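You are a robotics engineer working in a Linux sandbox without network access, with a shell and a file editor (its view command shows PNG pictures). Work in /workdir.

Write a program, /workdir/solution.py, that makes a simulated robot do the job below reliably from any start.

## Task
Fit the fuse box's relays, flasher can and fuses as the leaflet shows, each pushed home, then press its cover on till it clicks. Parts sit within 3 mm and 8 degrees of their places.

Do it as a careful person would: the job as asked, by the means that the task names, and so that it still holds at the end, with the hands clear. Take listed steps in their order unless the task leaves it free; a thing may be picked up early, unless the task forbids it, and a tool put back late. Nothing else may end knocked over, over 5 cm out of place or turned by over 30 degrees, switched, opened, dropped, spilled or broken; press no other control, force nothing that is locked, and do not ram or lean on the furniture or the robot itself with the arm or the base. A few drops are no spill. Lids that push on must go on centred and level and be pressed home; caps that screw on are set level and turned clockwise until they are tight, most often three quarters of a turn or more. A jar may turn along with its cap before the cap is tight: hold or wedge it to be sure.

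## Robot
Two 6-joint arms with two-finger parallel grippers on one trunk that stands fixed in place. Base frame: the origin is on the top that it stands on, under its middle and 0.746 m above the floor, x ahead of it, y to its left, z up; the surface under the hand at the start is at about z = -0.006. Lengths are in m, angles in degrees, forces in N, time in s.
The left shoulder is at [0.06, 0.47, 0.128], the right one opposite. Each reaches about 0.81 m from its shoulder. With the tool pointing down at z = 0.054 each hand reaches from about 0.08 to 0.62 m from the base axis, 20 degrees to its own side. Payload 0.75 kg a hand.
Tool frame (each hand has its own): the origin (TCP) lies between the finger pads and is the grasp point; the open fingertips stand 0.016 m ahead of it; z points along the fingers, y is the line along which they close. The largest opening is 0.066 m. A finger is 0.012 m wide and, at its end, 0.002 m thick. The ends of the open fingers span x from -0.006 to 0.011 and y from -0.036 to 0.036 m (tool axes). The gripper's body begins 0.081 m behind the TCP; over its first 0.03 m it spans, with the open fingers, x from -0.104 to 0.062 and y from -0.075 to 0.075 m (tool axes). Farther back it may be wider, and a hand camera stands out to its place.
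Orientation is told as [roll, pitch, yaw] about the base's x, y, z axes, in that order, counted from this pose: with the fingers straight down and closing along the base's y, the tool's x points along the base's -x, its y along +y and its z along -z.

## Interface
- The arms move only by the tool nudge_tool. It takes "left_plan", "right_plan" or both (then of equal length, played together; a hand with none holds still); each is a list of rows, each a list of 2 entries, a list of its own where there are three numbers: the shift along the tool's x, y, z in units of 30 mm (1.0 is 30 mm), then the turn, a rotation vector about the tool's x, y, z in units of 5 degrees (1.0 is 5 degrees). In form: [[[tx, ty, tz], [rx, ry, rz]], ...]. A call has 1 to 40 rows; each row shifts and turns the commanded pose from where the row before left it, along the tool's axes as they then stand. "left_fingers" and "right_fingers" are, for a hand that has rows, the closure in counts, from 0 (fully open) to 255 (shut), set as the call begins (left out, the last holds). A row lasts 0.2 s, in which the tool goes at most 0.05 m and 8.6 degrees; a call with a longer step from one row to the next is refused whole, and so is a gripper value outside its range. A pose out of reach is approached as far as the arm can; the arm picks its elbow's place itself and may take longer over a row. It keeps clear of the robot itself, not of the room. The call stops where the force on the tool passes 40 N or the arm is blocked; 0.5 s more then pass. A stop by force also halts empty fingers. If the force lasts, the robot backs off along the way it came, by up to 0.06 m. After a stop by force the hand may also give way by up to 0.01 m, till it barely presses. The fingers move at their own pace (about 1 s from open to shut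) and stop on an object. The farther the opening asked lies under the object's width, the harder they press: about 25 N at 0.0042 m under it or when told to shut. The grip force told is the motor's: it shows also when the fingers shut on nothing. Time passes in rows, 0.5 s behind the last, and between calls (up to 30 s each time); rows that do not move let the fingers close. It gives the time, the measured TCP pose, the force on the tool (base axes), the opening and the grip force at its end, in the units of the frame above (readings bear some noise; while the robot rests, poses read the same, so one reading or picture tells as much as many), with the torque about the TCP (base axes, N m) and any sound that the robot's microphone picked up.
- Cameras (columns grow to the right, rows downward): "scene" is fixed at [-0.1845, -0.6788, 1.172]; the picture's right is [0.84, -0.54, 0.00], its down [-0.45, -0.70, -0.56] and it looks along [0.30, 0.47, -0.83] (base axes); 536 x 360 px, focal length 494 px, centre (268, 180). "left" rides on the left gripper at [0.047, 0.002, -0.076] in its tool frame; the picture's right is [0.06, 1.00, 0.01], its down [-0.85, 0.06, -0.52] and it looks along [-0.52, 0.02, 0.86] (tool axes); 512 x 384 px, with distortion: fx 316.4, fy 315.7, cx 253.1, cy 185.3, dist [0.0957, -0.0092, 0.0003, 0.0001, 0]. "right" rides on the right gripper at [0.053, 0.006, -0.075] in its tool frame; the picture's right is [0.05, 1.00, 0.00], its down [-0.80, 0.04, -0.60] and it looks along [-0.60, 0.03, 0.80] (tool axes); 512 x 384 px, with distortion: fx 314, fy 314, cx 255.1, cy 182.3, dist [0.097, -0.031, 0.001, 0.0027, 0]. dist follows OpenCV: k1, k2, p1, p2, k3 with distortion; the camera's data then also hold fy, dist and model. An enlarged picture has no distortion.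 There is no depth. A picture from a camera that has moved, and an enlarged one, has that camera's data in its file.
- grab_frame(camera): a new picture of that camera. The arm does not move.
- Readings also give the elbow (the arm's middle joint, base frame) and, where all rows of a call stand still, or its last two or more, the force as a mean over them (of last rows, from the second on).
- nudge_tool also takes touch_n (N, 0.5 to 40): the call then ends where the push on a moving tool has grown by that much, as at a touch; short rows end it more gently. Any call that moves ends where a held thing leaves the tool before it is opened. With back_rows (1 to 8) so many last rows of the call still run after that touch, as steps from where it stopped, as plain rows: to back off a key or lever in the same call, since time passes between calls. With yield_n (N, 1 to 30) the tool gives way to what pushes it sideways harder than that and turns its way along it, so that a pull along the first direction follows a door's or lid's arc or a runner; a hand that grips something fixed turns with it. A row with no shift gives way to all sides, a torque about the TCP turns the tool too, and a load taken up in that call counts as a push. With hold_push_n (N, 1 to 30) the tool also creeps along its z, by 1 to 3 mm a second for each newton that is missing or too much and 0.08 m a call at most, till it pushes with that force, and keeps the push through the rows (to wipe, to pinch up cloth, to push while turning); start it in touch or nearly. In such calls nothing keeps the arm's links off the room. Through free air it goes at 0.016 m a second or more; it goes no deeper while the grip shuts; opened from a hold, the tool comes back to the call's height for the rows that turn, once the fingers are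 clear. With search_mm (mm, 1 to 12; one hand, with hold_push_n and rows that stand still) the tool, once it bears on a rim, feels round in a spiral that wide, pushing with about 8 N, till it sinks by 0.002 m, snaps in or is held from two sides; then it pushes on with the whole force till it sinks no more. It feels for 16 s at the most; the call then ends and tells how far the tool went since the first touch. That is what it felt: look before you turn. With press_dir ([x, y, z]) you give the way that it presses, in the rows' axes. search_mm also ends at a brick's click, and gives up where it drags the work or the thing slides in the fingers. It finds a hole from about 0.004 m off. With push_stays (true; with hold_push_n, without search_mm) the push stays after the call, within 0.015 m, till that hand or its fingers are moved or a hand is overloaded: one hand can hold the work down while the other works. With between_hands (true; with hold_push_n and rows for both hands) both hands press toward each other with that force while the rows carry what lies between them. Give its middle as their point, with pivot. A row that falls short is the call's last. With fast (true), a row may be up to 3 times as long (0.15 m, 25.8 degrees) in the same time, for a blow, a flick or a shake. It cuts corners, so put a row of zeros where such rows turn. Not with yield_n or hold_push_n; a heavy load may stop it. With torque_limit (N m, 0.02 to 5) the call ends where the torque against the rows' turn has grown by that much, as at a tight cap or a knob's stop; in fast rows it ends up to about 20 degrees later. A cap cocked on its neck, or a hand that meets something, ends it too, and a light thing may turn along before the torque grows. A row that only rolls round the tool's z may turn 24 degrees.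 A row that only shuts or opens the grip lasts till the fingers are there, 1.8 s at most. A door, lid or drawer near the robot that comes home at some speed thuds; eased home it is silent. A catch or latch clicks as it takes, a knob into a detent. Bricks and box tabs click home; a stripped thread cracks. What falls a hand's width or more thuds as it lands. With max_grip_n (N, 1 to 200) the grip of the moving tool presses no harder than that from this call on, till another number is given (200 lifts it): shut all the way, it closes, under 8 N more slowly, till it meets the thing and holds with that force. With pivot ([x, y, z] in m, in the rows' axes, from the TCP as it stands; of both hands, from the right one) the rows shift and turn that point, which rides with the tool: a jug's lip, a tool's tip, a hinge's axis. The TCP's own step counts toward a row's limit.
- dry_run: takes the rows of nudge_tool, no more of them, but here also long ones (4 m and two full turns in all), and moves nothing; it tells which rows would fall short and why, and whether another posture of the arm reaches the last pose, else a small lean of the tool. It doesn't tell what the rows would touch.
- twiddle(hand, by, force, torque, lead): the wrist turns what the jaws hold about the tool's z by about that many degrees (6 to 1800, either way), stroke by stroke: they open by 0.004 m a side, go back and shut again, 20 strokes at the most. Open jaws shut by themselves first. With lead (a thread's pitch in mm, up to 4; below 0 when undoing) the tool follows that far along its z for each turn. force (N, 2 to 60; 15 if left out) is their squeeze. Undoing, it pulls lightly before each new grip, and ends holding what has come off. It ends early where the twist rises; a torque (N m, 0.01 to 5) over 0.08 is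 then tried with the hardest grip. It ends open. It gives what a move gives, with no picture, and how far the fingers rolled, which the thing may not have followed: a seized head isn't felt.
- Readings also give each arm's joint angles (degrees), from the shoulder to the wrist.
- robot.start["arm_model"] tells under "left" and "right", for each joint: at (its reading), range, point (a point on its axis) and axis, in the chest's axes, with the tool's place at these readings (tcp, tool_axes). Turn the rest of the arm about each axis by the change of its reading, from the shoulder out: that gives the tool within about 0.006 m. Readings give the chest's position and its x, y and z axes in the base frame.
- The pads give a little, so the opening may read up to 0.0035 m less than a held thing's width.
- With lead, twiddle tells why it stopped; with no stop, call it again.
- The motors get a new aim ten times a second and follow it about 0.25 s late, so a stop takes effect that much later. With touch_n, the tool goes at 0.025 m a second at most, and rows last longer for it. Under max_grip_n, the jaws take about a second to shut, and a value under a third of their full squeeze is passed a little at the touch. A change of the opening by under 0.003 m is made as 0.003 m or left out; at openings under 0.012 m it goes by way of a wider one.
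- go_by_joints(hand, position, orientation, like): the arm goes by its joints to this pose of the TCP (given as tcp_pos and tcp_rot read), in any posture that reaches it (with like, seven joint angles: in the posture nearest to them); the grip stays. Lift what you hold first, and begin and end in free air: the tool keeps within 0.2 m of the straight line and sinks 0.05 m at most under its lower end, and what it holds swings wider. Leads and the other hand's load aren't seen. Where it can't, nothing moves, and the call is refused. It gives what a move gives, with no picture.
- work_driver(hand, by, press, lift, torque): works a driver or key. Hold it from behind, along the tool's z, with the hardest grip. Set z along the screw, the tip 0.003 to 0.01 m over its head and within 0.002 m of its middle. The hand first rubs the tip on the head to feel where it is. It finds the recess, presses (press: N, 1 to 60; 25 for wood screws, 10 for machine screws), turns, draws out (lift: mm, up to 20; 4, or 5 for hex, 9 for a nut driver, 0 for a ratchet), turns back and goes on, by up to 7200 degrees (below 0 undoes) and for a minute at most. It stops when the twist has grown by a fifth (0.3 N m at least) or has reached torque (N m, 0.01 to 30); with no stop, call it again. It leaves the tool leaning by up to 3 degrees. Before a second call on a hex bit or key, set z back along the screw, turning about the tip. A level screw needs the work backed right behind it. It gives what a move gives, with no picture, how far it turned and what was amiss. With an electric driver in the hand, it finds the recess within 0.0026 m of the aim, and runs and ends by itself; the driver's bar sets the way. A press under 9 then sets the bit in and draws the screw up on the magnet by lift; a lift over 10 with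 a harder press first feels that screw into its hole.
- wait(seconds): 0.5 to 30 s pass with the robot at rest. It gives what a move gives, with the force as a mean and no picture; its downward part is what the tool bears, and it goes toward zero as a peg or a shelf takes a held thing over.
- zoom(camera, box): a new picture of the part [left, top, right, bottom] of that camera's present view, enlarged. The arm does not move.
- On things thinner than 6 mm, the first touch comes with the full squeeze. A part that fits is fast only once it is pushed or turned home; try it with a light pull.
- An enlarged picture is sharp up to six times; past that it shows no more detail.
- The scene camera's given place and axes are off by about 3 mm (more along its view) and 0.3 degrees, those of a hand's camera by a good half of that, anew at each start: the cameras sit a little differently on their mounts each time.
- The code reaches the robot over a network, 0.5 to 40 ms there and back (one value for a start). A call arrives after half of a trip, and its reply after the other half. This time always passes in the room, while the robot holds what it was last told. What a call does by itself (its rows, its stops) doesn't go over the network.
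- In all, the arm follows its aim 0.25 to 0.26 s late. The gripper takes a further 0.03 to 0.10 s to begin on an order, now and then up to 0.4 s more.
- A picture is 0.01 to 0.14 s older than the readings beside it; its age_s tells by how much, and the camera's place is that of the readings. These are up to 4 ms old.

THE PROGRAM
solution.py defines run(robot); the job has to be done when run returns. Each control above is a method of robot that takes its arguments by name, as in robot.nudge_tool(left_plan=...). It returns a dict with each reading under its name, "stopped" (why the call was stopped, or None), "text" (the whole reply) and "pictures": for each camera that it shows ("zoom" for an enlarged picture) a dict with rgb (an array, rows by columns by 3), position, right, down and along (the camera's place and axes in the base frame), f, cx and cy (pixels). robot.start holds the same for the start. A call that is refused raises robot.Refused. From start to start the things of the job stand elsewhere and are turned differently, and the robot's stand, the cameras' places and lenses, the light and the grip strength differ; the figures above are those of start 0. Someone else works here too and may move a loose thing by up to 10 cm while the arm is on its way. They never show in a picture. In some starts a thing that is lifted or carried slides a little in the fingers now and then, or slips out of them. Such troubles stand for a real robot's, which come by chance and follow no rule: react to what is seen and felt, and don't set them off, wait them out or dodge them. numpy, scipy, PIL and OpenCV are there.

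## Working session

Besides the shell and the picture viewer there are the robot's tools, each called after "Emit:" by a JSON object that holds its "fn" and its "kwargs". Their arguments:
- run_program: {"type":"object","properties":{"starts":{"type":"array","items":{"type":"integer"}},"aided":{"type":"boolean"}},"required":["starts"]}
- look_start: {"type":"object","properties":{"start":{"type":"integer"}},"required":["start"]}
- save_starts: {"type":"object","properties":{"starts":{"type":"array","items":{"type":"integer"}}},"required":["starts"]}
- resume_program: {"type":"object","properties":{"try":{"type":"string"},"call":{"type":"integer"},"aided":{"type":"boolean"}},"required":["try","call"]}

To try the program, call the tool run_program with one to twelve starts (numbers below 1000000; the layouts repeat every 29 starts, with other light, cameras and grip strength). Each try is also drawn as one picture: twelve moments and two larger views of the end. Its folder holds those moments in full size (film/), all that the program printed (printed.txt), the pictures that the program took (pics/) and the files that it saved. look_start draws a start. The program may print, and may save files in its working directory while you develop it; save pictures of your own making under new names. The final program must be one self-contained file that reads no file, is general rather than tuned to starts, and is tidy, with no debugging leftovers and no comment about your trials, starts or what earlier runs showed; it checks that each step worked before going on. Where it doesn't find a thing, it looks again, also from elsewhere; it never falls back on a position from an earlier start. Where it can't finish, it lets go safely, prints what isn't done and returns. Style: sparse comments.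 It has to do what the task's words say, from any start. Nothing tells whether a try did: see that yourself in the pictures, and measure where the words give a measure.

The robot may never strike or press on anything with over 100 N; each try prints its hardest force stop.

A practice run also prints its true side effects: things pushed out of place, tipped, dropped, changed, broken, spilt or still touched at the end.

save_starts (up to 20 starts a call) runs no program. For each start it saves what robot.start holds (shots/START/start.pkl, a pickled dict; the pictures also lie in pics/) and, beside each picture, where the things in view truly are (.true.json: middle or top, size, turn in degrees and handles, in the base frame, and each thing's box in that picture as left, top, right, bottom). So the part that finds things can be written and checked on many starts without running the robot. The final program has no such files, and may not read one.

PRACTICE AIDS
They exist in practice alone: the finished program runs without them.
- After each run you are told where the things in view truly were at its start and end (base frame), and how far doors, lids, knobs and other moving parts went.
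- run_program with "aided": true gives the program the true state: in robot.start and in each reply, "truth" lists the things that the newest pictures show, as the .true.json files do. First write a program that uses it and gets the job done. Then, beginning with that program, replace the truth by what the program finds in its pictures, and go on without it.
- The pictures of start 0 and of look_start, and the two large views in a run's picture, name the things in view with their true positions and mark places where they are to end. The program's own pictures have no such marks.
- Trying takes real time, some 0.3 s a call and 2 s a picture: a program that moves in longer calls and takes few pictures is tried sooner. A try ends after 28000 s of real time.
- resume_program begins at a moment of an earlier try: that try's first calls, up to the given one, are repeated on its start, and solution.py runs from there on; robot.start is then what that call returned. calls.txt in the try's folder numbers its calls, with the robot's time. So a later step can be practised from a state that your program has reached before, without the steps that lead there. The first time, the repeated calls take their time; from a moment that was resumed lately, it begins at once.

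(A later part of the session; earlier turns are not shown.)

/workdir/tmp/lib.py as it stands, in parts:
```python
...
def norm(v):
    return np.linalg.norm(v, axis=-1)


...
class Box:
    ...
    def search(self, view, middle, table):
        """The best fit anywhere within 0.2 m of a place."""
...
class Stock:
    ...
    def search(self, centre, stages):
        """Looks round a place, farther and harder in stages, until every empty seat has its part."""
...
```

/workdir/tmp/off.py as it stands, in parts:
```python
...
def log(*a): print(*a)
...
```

View /workdir/tmp/m.png

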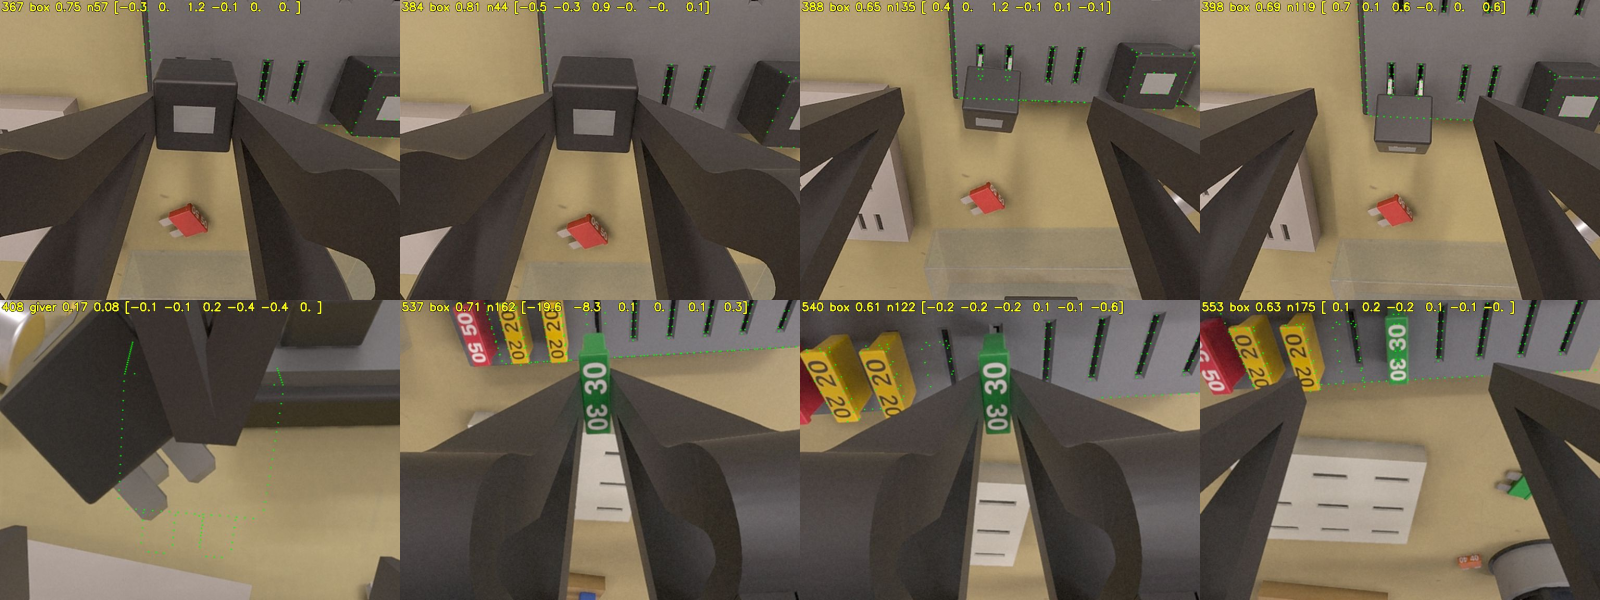

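```bash
cd /workdir; cat > tmp/d19.py <<'E'
import glob,re,numpy as np
np.set_printoptions(precision=1,suppress=True)
R={}; J=[]
for run in sorted(glob.glob('runs/02[1-8]_start*')):
    if run[5:] in('027_start249',): continue
    seq=[]; kind=None; hurt=False
    for l in open(run+'/log.txt'):
        if '=== SEAT' in l: kind=l.split()[5]
        hurt|="box isn't" in l
        if hurt: break
        b=re.search(r' box (\S+) n\d+ \[(.*?)\]',l)
        if b: J.append((np.hypot(*map(float,b.group(2).split()[:2])),float(b.group(1)),float(b.group(2).split()[2])))
        m=re.search(r'  push (\S+) \[(.*?)\] \[(.*?)\] (\S+) (\w+)',l)
        if m: seq.append((float(m.group(2).split()[2]),np.linalg.norm([*map(float,m.group(3).split())]),float(m.group(4)),m.group(5)=='True'))
        elif 'SOUND' not in l and seq:
            if seq[0][2]>0.002:
                if seq[-1][3]: R.setdefault(kind,[]).append((seq[0][0],min([h for h,f,*_ in seq[:2]]),seq[-2][0] if len(seq)>1 else 9,max(f for _,f,*_ in seq),len(seq)))
                else: print(run[5:],kind,' '.join(f'{h:.1f}@{f:.0f}' for h,f,*_ in seq))
            seq=[]
for k,v in R.items():
    v=np.array(v); print(k,len(v),'first',np.percentile(v[:,0],[0,50,90,98,100]),'second',np.percentile(v[:,1],[50,90,98,100]),'before snap',np.percentile(v[:,2],[0,1,3,10,50]),'F',np.percentile(v[:,3],[50,90,100]))
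J=np.array(J); print('jumps',np.sort(J[:,0])[-8:],'scores',np.percentile(J[:,1]*100,[0,0.2,1,5,50]),'dz',np.percentile(J[:,2],[0,1,99,100]))
E
python tmp/d19.py; sed -n 1,55p src/g_part.py | grep -v '^$'; sed -n 70,81p src/g_part.py; sed -n 99,108p src/g_part.py; grep -n -A8 "^def track" src/c_view.py; grep -n -A2 "^def refine\|^def belief" src/*.py; cat tmp/off.py
```

```text
021_start29 can 5.5@13 5.0@16 4.3@18 2.8@21 -0.2@22 -5.0@22 -10.4@22
021_start48 can 5.1@12 4.2@18 3.9@22 3.1@23 1.1@23 -1.8@24 -5.6@23 -8.9@24
022_start13 can 6.0@12 4.8@16 4.4@20 3.6@22 0.1@22 -3.1@24 -9.5@23
022_start20 can 4.7@11 3.8@17 3.1@21 2.8@22 0.7@24 -2.2@27 -4.2@27 -6.5@28 -8.0@27
022_start21 fuse 3.1@9 2.4@19 -0.9@17 -2.6@25 -4.8@20 -5.0@28 -5.0@26 -5.0@27 -5.0@26 -5.0@28
027_start242 fuse 3.3@13 1.9@17 -0.2@18 -2.8@20 -6.6@26 -6.7@32 -6.7@37
028_start244 can 5.3@14 4.3@15 3.8@18 2.0@21 -1.1@23 -5.5@25 -10.6@25
028_start251 relay 8.0@16 7.8@19 7.7@21 7.3@24 7.0@25 6.7@27 6.6@28 6.6@28 6.5@27 6.5@27
028_start251 relay 3.6@10 -0.4@11 -2.2@27 -3.1@29 -3.8@29 -4.3@30 -4.7@33 -5.3@33 -5.8@32 -6.2@33
028_start258 relay 4.4@11 3.3@18 2.2@21 1.6@23 -0.6@25 -0.6@31 -0.8@38
028_start260 can 5.5@11 4.4@14 3.4@17 0.8@18 -1.8@20 -7.1@23
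028_start278 fuse 0.5@3 -1.4@24 -1.9@31 -3.0@27 -4.7@31 -4.8@34
relay 214 first [2.5 4.5 5.4 6.1 6.6] second [3.4 4.4 4.9 5.4] before snap [-5.  -1.1 -0.7  0.1  1.8] F [21.8 27.1 33.4]
can 68 first [3.1 4.4 5.1 5.4 5.9] second [3.2 3.8 4.2 4.2] before snap [-1.1 -0.9 -0.7 -0.2  1.8] F [22.1 28.3 33.4]
fuse 606 first [0.4 3.9 5.3 6.4 8.5] second [1.7 4.2 5.6 6.7] before snap [-4.3 -1.1 -0.3  0.4  2.7] F [18.  22.2 34.1]
cover 134 first [-0.8  2.5  4.6  5.2  5.7] second [0.2 2.9 4.2 4.5] before snap [-2.  -0.9 -0.6 -0.2  1. ] F [18.7 21.9 26.5]
jumps [ 5.5  5.9  6.   6.8  9.9 12.9 19.8 21.3] scores [27.  45.9 52.  59.  73. ] dz [-1.6 -0.8  1.7  3.3]
# ---------------------------------------------------------------- parts
def grasp(point, approach, closing):
    """The tool pose with the fingertips at a point."""
    return pose(np.c_[np.cross(closing, approach), closing, approach], point) @ shift(-TIP)
class Part:
    """T is its pose where it lies. In a hand, held is its pose in the tool frame and end is where it is held from."""
    def __init__(self, kind, scale):
        self.kind, self.unit, self.shape = kind, scale * MM, part_shape(kind, scale)
        self.colour = self.T = self.held = self.end = self.imprint = None
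        self.across = Y if kind == "cover" else X
        self.score, self.doubtful = 0, False
    @property
    def middle(self):
        return apply(self.T, self.shape.centre)
    @property
    def foot(self):
        return apply(self.T, self.shape.hull)[:, 2].min()
    def blocks(self):
        return [bounds(self.T, corners) for corners in (self.shape.corners if self.kind == "cover" else [self.shape.hull])]
    def bulk(self, T):
        frame, half = bounds(T, self.shape.hull)
        return apply(frame, half * list(itertools.product((-1, -0.5, 0, 0.5, 1), (-1, 1), (-1, 1))))
    def closing(self, end):
        return {"side": np.cross(Z, self.across), "length": Z}.get(end, self.across)
    def width(self, end):
        if end == "length":
            return self.unit * (HEIGHT[self.kind] + BLADE)
        return self.unit * (14 if self.kind == "cover" else 6.8 if self.kind == "fuse" and abs(self.closing(end)[0]) > 0.7 else 28)
    def corners(self, T):
        return apply(T, self.shape.hull)
    def grasps(self, end):
        """Tool poses in the part's frame that hold it from its 'head', its 'foot', its 'side' or by its 'length'."""
        height = HEIGHT[self.kind]
        if end == "head":
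            ways = [(Z * (height - (13 if self.kind == "cover" else 11)), -Z)]
        elif end == "foot":
            ways = [(Z * (height - 16), Z)]
        else:
            middle, depth = {"fuse": (9.5, 4.6), "relay": (12.5, 4), "can": (16, 4)}[self.kind]
            point = Z * middle if end == "side" else Z * (height - BLADE) / 2 + np.cross(Z, self.across) * 3
            ways = [(point + way * depth, way) for way in (-self.across, self.across)]
        return [grasp(point * self.unit, approach, sign * self.closing(end)) for point, approach in ways for sign in (1, -1)]
    def resting(self, R, place):
        """The pose with these axes on a level surface, with the middle over a place on it."""
        return pose(R, place - Z * ((self.shape.hull - self.shape.centre) @ R[2]).min()) @ shift(-self.shape.centre)

    def attitudes(self, effort):
        """Ways in which the part may lie: the usual one, all level ones, or any."""
        if effort > 1:
            return Rotation.random(1200, random_state=0).as_matrix()
        lying = rot(Y * {"fuse": 87, "relay": 90, "can": 92}[self.kind])
        ways = [(lying, 360), (lying @ rot(Z * 90), 360), (np.eye(3), 180), (rot(X * 180), 180)][:4 if effort else 1]
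        return [rot(Z * yaw) @ R for R, period in ways for yaw in range(0, period, 8)]

        return tone / np.sqrt(blur(tone * tone, 10) + 1e-4)

    def find_blades(self, view, fit):
        """The can's outline doesn't tell how it is rolled, so its blades are tried all round."""
        fits = [refine(view, self.shape, fit.T @ turn(Z * roll), belief(0.0003, [0.5, 0.5, 8], fit.T), 0.001, rounds=2)
                for roll in range(-84, 91, 12) if self.kind == "can"]
        best = max([fit] + fits, key=lambda other: other.share([BLADES]))
        return best if best.share([BLADES]) > max(0.35, fit.share([BLADES]) + 0.05) else fit


202:def track(view, shape, T, prior, reach, turns=((0, 0, 0),)):
203-    """The best fit of a shape near a pose."""
204-    guesses = slide(view, shape, [turn(degrees, apply(T, shape.centre)) @ T for degrees in turns], reach, 0.0007, 3)
205-    fits = [refine(view, shape, guess, prior, 0.0015, anchor=T) for guess in [T] + [guess for _, guess, _ in guesses]]
206-    return max(fits, key=lambda fit: fit.score - 5 * norm(deviation(fit.T, T, shape.centre)[:3]))
207-
208-
src/c_view.py:137:def belief(metres, degrees, axes=np.eye(3)):
src/c_view.py-138-    """The information matrix of a pose that is known this well along and about these axes."""
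src/c_view.py-139-    A = np.kron(np.eye(2), axes[:3, :3])
--
src/c_view.py:143:def refine(view, shape, T, prior, reach, anchor=None, rounds=5):
src/c_view.py-144-    """Moves a pose until the shape's edges lie on the picture's; the anchor pose pulls with the prior's weight."""
src/c_view.py-145-    anchor = T if anchor is None else anchor
exec(open('/workdir/tmp/lib.py').read()); exec(open('/workdir/tmp/dbg.py').read())
@functools.lru_cache
def zooms(run): return sorted(glob.glob(run+'/pics/*_zoom.png'),key=lambda p:int(p.split('/')[-1].split('_')[0]))
def mk(d,run):
    rgb=cv2.imdecode(d['jpg'],1) if 'jpg' in d else cv2.imread(zooms(run)[d['k']-1])[...,::-1]
    v=View(dict(rgb=rgb,f=d['f'],cx=d['cx'],cy=d['cy']),d['camera'])
    v.hidden=np.unpackbits(d['hidden']).reshape(v.hidden.shape) if 'jpg' in d else cv2.imdecode(d['hidden'],0); v.d=d; v.number=d['n']; return v
def views(run,tag=None,ns=None):
    run=glob.glob(f'/workdir/runs/{run}')[0]
    return {d['n']:mk(d,run) for d in pickle.load(open(run+'/data.pkl','rb'))['views'] if (tag is None or d['tag'].startswith(tag)) and (ns is None or d['n'] in ns)}
def log(*a): print(*a)
s_=open('/workdir/tmp/g2.py').read(); exec(s_[s_.index('def tune'):s_.index('def box(')])
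```

```bash
cd /workdir && wc -l src/*.py && cat src/k_job.py
```

```text
   110 src/a_geom.py
   164 src/b_shape.py
   208 src/c_view.py
   243 src/d_arm.py
    85 src/dev.py
    16 src/e1.py
    27 src/e2.py
    19 src/e3.py
    21 src/e4.py
    27 src/e5.py
   150 src/e_room.py
   152 src/f_box.py
   108 src/g_part.py
   102 src/h_leaflet.py
   285 src/i_find.py
   360 src/j_hands.py
   203 src/k_job.py
    72 src/lib0.py
     5 src/t1.py
    60 src/t2.py
    18 src/t3.py
     9 src/t4.py
    13 src/t5.py
    20 src/t6.py
    17 src/t7.py
    18 src/t8.py
  2512 total
# ---------------------------------------------------------------- fitting

NUDGES = np.array([(0, 0), (0, 0), (0, 1.8), (0, -1.8), (1.5, 0), (-1.5, 0), (0, 0), (0, 3.2), (0, -3.2), (2.8, 0), (-2.8, 0)]) * MM


class Fitter:
    """Sets a held part into its seat, or the cover onto the box, and pushes it home."""

    def __init__(self, room, box, hands):
        self.room, self.box, self.hands = room, box, hands

    def sight(self, arm, reach):
        """Finds the box anew in a picture, past what the hand holds."""
        view, part = arm.look(), arm.load
        glass = len(self.box.fitted) == len(SEATS)
        past = view.without(apply(arm.tool @ part.held, part.shape.corners[0] if glass else part.shape.hull), 0.002) if part else view
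        self.box.lost = self.box.follow(past, reach, 0.36 if glass else 0.5) is False
        if self.box.lost:
            raise Trouble("the box isn't where it stood")
        return view

    def verify(self, arm, reach):
        self.hands.check_hold(arm, self.sight(arm, reach))
        if arm.load.doubtful:
            raise Trouble(f"the {arm.load.kind} slid in the fingers")

    def push(self, arm, home, point):
        """Presses harder and harder until something snaps or the force is at its limit."""
        start, force = arm.tool, 8
        height = first = deviation(start, home, point)[2]
        for _ in range(10):
            force = min(force + np.clip(35 - norm(arm.force), -3, 5), 39)
            arm.press(shift(Z * (height - first - 0.001)) @ start, force, point)
            sunk, height = height - deviation(arm.tool, home, point)[2], deviation(arm.tool, home, point)[2]
            log("  push", force, dv(arm.tool, home, point), arm.force, arm.gap, arm.snapped)  #dbg
            if arm.snapped or sunk < 0.4 * MM and norm(arm.force) > 33 or height < -0.007:
                break
        arm.press(arm.tool, 1, point)

    def insert(self, arm, seat):
        """Ends with the part in its seat and still held; whether it is home, the snap tells."""
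        TAG[0] = "insert"  #dbg
        part, cover = arm.load, seat == COVER
        effort, yaw = self.hands.planner.seating(arm, part, seat, part.held)
        if effort == np.inf or part.end != "head":
            raise Trouble(f"the {arm.side} hand can't reach the seat")

        def over(height, nudge=(0, 0)):
            return self.box.seat(seat) @ shift(np.r_[nudge, height]) @ turn(Z * yaw) @ inv(part.held)

        entry = (LEDGE if cover else BLADE) * part.unit
        self.hands.hover(arm, self.room.above(arm, over(0.01)))
        if part.kind != "fuse":
            self.hands.check_hold(arm)
        self.verify(arm, 0.025)
        arm.glide(over(0.045))
        for nudge in np.r_[NUDGES[:7], NUDGES] * 0.6 if cover else NUDGES:
            for _ in range(3):
                arm.glide(over(entry + 0.005, nudge), 0.05)
                rep(arm, over(entry + 0.005, nudge), f"  low {nudge * 1000}")  #dbg
                self.verify(arm, 0.008)
                foot = apply(part.held, -Z * (0 if cover else entry))
                miss = deviation(arm.tool, over(entry + 0.005, nudge), foot)
                if norm(miss[:2]) < 0.003 and abs(miss[2]) < 0.004 and norm(miss[3:5]) < np.radians(1 if cover else 3):
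                    break
            if arm.lower(over(entry, nudge), foot, 0.0045, (0.8 if cover else 1.2) * MM) > (2.4 if cover else 1.6) * MM:
                self.push(arm, over(0), part.held[:3, 3])
                if arm.snapped:
                    return
                self.sight(arm, 0.008)
                miss = deviation(arm.tool, over(0), part.held[:3, 3])
                log("NOTE no snap", miss[:3] * 1000)  #dbg
                if miss[2] < (0.003 if cover else 0.007) and norm(miss[:2]) < 0.004:
                    return
            arm.glide(shift(Z * (deviation(over(entry), arm.tool, foot)[2] + 0.011)) @ arm.tool)
        part.doubtful = self.box.lost = True
        raise Trouble(f"the {part.kind} doesn't go into its place")

    def press_head(self, arm, part, seat, grip):
        """Pushes on a part's head with the shut fingers."""
        TAG[0] = "head"  #dbg
        self.sight(arm, 0.008)
        T = self.box.seat(seat) @ pose(grip, Z * HEIGHT[part.kind] * part.unit) @ shift(-TIP)
        arm.glide(shift(Z * 0.025) @ T, gap=0)
        self.hands.move_in(arm, shift(Z * 0.009) @ T, (2, 1.5, 3))
        arm.lower(shift(Z * 0.004) @ T, TIP, 0.004, 0.8 * MM)
        self.push(arm, T, TIP)
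        proud = max(deviation(arm.tool, T, TIP)[2], 0)
        arm.glide(shift(Z * 0.02) @ arm.tool)
        self.hands.rise(arm, WIDE)
        return proud

    def take_out(self, arm, part, seat, grip, proud):
        self.sight(arm, 0.008)
        T = shift(Z * proud) @ self.box.seat(seat)
        arm.glide(shift(Z * 0.025) @ T @ grip, gap=part.width("head") + 0.009)
        self.hands.move_in(arm, T @ grip, (3, 2, 2))
        self.hands.grip(arm, part, T, "head")
        part.doubtful = True

    def fit(self, arm, seat):
        part, arm.snapped = arm.load, False
        try:
            self.insert(arm, seat)
            grip = min(part.grasps("head"), key=lambda grip: apart(self.box.seat(seat) @ grip, arm.tool)[1])
            self.hands.stock.remove(part, self.box.seat(seat)[:3, 3])
            self.hands.let_go(arm)
            proud = 0 if arm.snapped else self.press_head(arm, part, seat, grip)
            if not arm.snapped:
                self.take_out(arm, part, seat, grip, proud)
                raise Trouble(f"the {part.kind} doesn't snap home")
        finally:
            if arm.snapped:
                self.box.fitted[seat], arm.load = part.kind, None
                self.hands.stock.remove(part)


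# ---------------------------------------------------------------- the job

class Job:
    def __init__(self, robot):
        self.arms = [Arm(robot, side) for side in SHOULDER]
        self.arms[0].other, self.arms[1].other = self.arms[::-1]
        self.room, self.box = Room(), Box()
        self.stock = Stock(self.room, self.arms, self.box)
        self.planner = Planner(self.room, self.arms, self.box, self.stock)
        self.hands = Hands(self.room, self.arms, self.stock, self.planner)
        self.fitter = Fitter(self.room, self.box, self.hands)
        self.setbacks = dict.fromkeys(range(COVER + 1), 0)

    def attempt(self, step, *arguments):
        """Does a step and tells whether it worked; if not, takes the hands into free air."""
        try:
            step(*arguments)
            return True
        except Trouble as trouble:
            print(f"Setback: {trouble}.")
            log("SETBACK", trouble)  #dbg
        for _ in range(3):
            with contextlib.suppress(Trouble):
                self.hands.back_off()
                break
        return False

    def study(self):
        self.stock.plan = self.stock.plan or read_leaflet(self.room, self.arms) + [("cover", None)]
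        self.stock.search(self.box.T[:2, 3], ((1, 0), (1, 1)))

    def fill(self, seat):
        checkpoint(self, seat)  #dbg
        if self.box.lost:
            before = self.box.T
            self.box.place(find_box(self.room, self.arms, self.box)[2].T)
            self.box.false_alarms += np.all(np.less(apart(before, self.box.T), (0.006, 3)))
        self.fitter.fit(self.hands.bring(seat), seat)

    def fill_all(self, seats):
        """Fills these seats; one that gives trouble again and again waits until the others are done."""
        while sum(self.setbacks.values()) < 45:
            waiting = [seat for seat in seats if seat not in self.box.fitted and self.setbacks[seat] < 12]
            if not waiting:
                return
            seat = min(waiting, key=lambda seat: self.setbacks[seat] // 4)
            self.planner.variety = 0.4 * min(self.setbacks[seat], 5)
            if not self.attempt(self.fill, seat):
                self.setbacks[seat] += 4 if self.stock.hopeless else 1
                if self.hands.holder and self.setbacks[seat] % 4 == 0:
                    self.empty_hands()

    def empty_hands(self):
        for _ in range(3):
            if self.hands.holder:
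                self.attempt(self.hands.lay_down, self.hands.holder)

    def work(self):
        for step in (lambda: calibrate(self.room, self.arms, self.box), self.study):
            if not any(self.attempt(step) for _ in range(3)):
                return
        self.assemble()

    def assemble(self):
        for seats in (sorted(range(5), key=lambda seat: self.stock.plan[seat][0] == "can"), (5, 6, 7), (8, 9, 10), (11, 12, 13)):
            self.fill_all(seats)
        if len(self.box.fitted) == len(SEATS):
            self.fill_all([COVER])

    def finish(self):
        self.empty_hands()
        for arm in self.arms * 2:
            self.attempt(self.room.park, arm)
        empty = [str(seat + 1) for seat in range(len(SEATS)) if seat not in self.box.fitted]
        if empty:
            print(f"Not done: seats {', '.join(empty)} are empty (1 to 5 take relays and can), and the cover is off.")
        elif COVER not in self.box.fitted:
            print("Not done: all parts are fitted, but the cover hasn't clicked on.")
        else:
            print("Done: all parts are pushed home and the cover has clicked on.")


def run(robot):
    job = Job(robot)
    job.work()
    job.finish()
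```

```bash
cd /workdir && cat src/f_box.py
```

```text
# ---------------------------------------------------------------- the box, and the arms' true geometry

class Box:
    def __init__(self):
        self.T = self.seen = None
        self.scale, self.fitted = 0.96, {}
        self.lost, self.false_alarms = False, 0

    def shape(self, spacing=4.0):
        return box_shape(self.scale, tuple(self.fitted.get(seat) for seat in range(len(SEATS))), spacing)

    def seat(self, seat):
        return self.seen @ shift((-Z * LEDGE if seat == COVER else np.r_[SEATS[seat], 0]) * self.scale * MM)

    def corners(self):
        return apply(self.T, np.array(list(itertools.product((-107, 107), (-51, 51), (-30, 0)))) * self.scale * MM)

    def blocks(self):
        return [bounds(self.T, corners) for corners in self.shape().corners]

    def search(self, view, middle, table):
        """The best fit anywhere within 0.2 m of a place."""
        deck = shift(np.r_[middle[:2], table + BOX_HEIGHT * self.scale * MM])
        coarse, fine = self.shape(9), self.shape()
        plan = view.facing(deck, (0.3, 0.3), 900)
        poses = [shift(Z * dz) @ deck @ turn(Z * yaw) for yaw in range(0, 360, 4) for dz in (-0.012, 0.012)]
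        guesses = [T for _, T, _ in slide(plan, coarse, poses, 0.2, 0.003, 6)]
        return max((refine(view, fine, T @ turn(Z * flip), belief(0.03, 5), 0.006, rounds=7)
                    for T in guesses for flip in (0, 180)), key=lambda fit: fit.score)

    def match(self, view, reach, turns=(0,), prior=belief(0.02, 4)):
        """The best fit near the place where the box is thought to be."""
        shape = self.shape()
        guesses = [T for _, T, _ in slide(view, shape, [self.T @ turn(Z * yaw) for yaw in turns], reach, 0.002, 3)]
        guesses += [guesses[0] @ shift(X * x * self.scale) for x in (-0.021, 0.021)] if reach > 0.01 else [self.T]
        return max((refine(view, shape, T, prior, 0.004, self.T, 6) for T in guesses), key=lambda fit: fit.score)

    def place(self, T):
        self.T, self.seen = pose(rot(Z * heading(T[:, 0])), np.r_[T[:2, 3], self.T[2, 3]]), T
        self.lost = False

    def follow(self, view, reach, least=0.52):
        """Updates the box's pose from a picture; gives whether it was there, or None if too little of it is in view."""
        if view.shows(view.outline(self.shape(), self.T)[2]).sum() < 30:
            return None
        fit = self.match(view, reach, (-2, 0, 2), belief([0.003, 0.003, 0.001], [0.2, 0.2, 1.5]))
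        show(view, [(self.shape(), fit.T)], f"box {fit.score:.2f} n{len(fit.support)} {dv(fit.T, self.T).round(1)}")  #dbg
        found = fit.score > least - 0.04 * min(self.false_alarms, 3)
        if found:
            self.place(fit.T)
        return found


def fit_fingers(arm, view, prior):
    """Where an arm's fingers are in a picture, in that arm's tool frame."""
    view = view.within(arm.tool)
    view.hidden, view.channels = 0 * view.hidden, {}
    shape = finger_shape(arm.gap)
    guess = slide(view, shape, [np.eye(4)], 0.005, 0.0005, 1)[0][1]
    return refine(view, shape, guess, prior, 0.001, anchor=np.eye(4))


class Calibration:
    """Finds joint offsets, camera mounts and the box's pose and size from views of the box and the fingers."""

    def __init__(self, arms, box):
        self.arms, self.box, self.first = arms, box, box.T
        self.sightings, self.fingers = [], []
        self.x = np.zeros(7 + 12 * len(arms))
        self.spread = np.r_[[100] * 3, 0.1, 0.1, 30, 3, np.tile([3] * 6 + [2] * 3 + [0.25] * 3, len(arms))]

    def unpack(self, x):
        level = pose(rot(Z * heading(self.first[:, 0])), self.first[:3, 3])
        arms = {arm: (v[:6], arm.bracket @ pose(rot(v[9:]), v[6:9] * MM)) for arm, v in zip(self.arms, x[7:].reshape(-1, 12))}
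        return shift(x[:3] * MM) @ level @ turn(x[3:6]), 0.96 + x[6] / 100, arms

    def misfit(self, x):
        T, scale, arms = self.unpack(x)
        rows = []
        for arm, q, seen in self.sightings:
            offsets, mount = arms[arm]
            found = forward(arm.side, q + offsets) @ mount @ pose(seen, seen[:3, 3] * scale)
            rows.append(deviation(found, T) / np.repeat([0.6 * MM, 0.005], 3))
        for arm, seen in self.fingers:
            rows.append(deviation(seen, inv(arms[arm][1]), TIP) / [0.5 * MM, 0.4 * MM, 1.5 * MM, 0.02, 0.02, 0.006])
        return np.array(rows)

    def add(self, arm, view, fit):
        seen = inv(view.camera) @ fit.T
        self.sightings.append((arm, arm.q, pose(seen, seen[:3, 3] / self.box.scale)))
        fingers = fit_fingers(arm, view, belief(0.002, 0.3))
        if fingers.score > 0.6 and len(fingers.support) > 70:
            self.fingers.append((arm, inv(arm.mount) @ fingers.T))
        for robust in (0, 1, 1):
            rows = self.misfit(self.x)
            weight = 1 / np.sqrt(1 + robust * (rows ** 2).sum(1, keepdims=True) / 25)
            J = np.array([((self.misfit(self.x + d) - rows) * weight).ravel() / 0.01 for d in np.eye(len(self.x)) * 0.01])
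            self.x -= np.linalg.solve(J @ J.T + np.diag(self.spread ** -2.0), J @ (rows * weight).ravel() + self.x / self.spread ** 2)
        self.box.T, self.box.scale, arms = self.unpack(self.x)
        for arm, (offsets, mount) in arms.items():
            arm.offsets, arm.mount = offsets.copy(), mount


def find_box(room, arms, box):
    """Looks for the box with the free hands; gives the arm, the view and the fit."""
    spots = [(0.24, -0.07), (0.24, 0.1), (0.24, -0.25), (0.12, 0.0), (0.38, -0.1), (0.36, 0.2), (0.15, 0.25), (0.12, -0.2)]
    for x, y in spots if box.T is None else [box.T[:2, 3], *spots]:
        arm, target = arms[bool(y < 0)], np.array([x, y, room.table])
        arm = arm.other if arm.load else arm
        if box.T is not None:
            room.park(arm.other)
        if room.visit(arm, target, (0.36, 0.32, 0.28), sight_lines((0, 15)), -0.15):
            view = arm.look()
            fit = box.search(view, target, room.table)
            show(view, [(box.shape(), fit.T)], f"find box {fit.score:.2f}")  #dbg
            if fit.score > 0.6 and len(fit.support) > 0.6 * len(view.outline(box.shape(), fit.T)[0]):
                return arm, view, fit
    raise Trouble("the fuse box wasn't found")


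def calibrate(room, arms, box):
    arm, view, fit = find_box(room, arms, box)
    box.T = fit.T
    calibration = Calibration(arms, box)
    calibration.add(arm, view, fit)
    for arm in (arm, arm.other):
        room.park(arm.other)
        pool = np.vstack([room.viewpoints(arm, box.T[:3, 3], d, sight_lines((0, 25, 45)), -0.25) for d in (0.2, 0.25, 0.31)])
        traits = np.c_[pool[:, :5] * [2, 1, 0.7, 1, 1], 35 * np.cos(np.radians(pool[:, 5])), 35 * np.sin(np.radians(pool[:, 5]))]
        chosen = [norm(traits - traits.mean(0)).argmin()]
        while len(chosen) < min(13, len(pool)):
            chosen.append(norm(traits[:, None] - traits[chosen]).min(1).argmax())
        good = 0
        for k in chosen[:1] + sorted(chosen[1:8], key=lambda k: pool[k, 5]) + chosen[8:]:
            room.travel(arm, pool[k], WIDE)
            view = arm.look(np.r_[box.corners(), apply(arm.tool, [Y * 0.04, -Y * 0.04])], 0.03 if good < 2 else 0.008)
            fit = box.match(view, 0.06, range(-12, 13, 3)) if good < 2 else box.match(view, 0.015, (-2, 0, 2))
            show(view, [(box.shape(), fit.T)], f"calib {fit.score:.2f} {np.array(apart(fit.T, box.T)) * [1000, 1]}")  #dbg
            if fit.score > 0.62:
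                calibration.add(arm, view, fit)
                good += 1
            if good == 8:
                break
        if good < 4:
            raise Trouble(f"the {arm.side} hand's camera doesn't make out the box")
    if (norm(calibration.misfit(calibration.x)[:len(calibration.sightings), :2]) > 6).sum() > 1:
        raise Trouble("the box moved while it was being measured")
    box.seen = box.T
    room.table = box.T[2, 3] - BOX_HEIGHT * box.scale * MM
    log("calib", calibration.x[:7], calibration.x[7:19], calibration.x[19:], "worst", np.sort(norm(calibration.misfit(calibration.x)[:len(calibration.sightings), :2]))[-4:], "rms", calibration.misfit(calibration.x)[:len(calibration.sightings)].std(0), len(calibration.fingers), calibration.misfit(calibration.x)[len(calibration.sightings):].std(0), "box", box.T[:3, 3] * 1000, heading(box.T[:, 0]), box.scale, room.table)  #dbg
```

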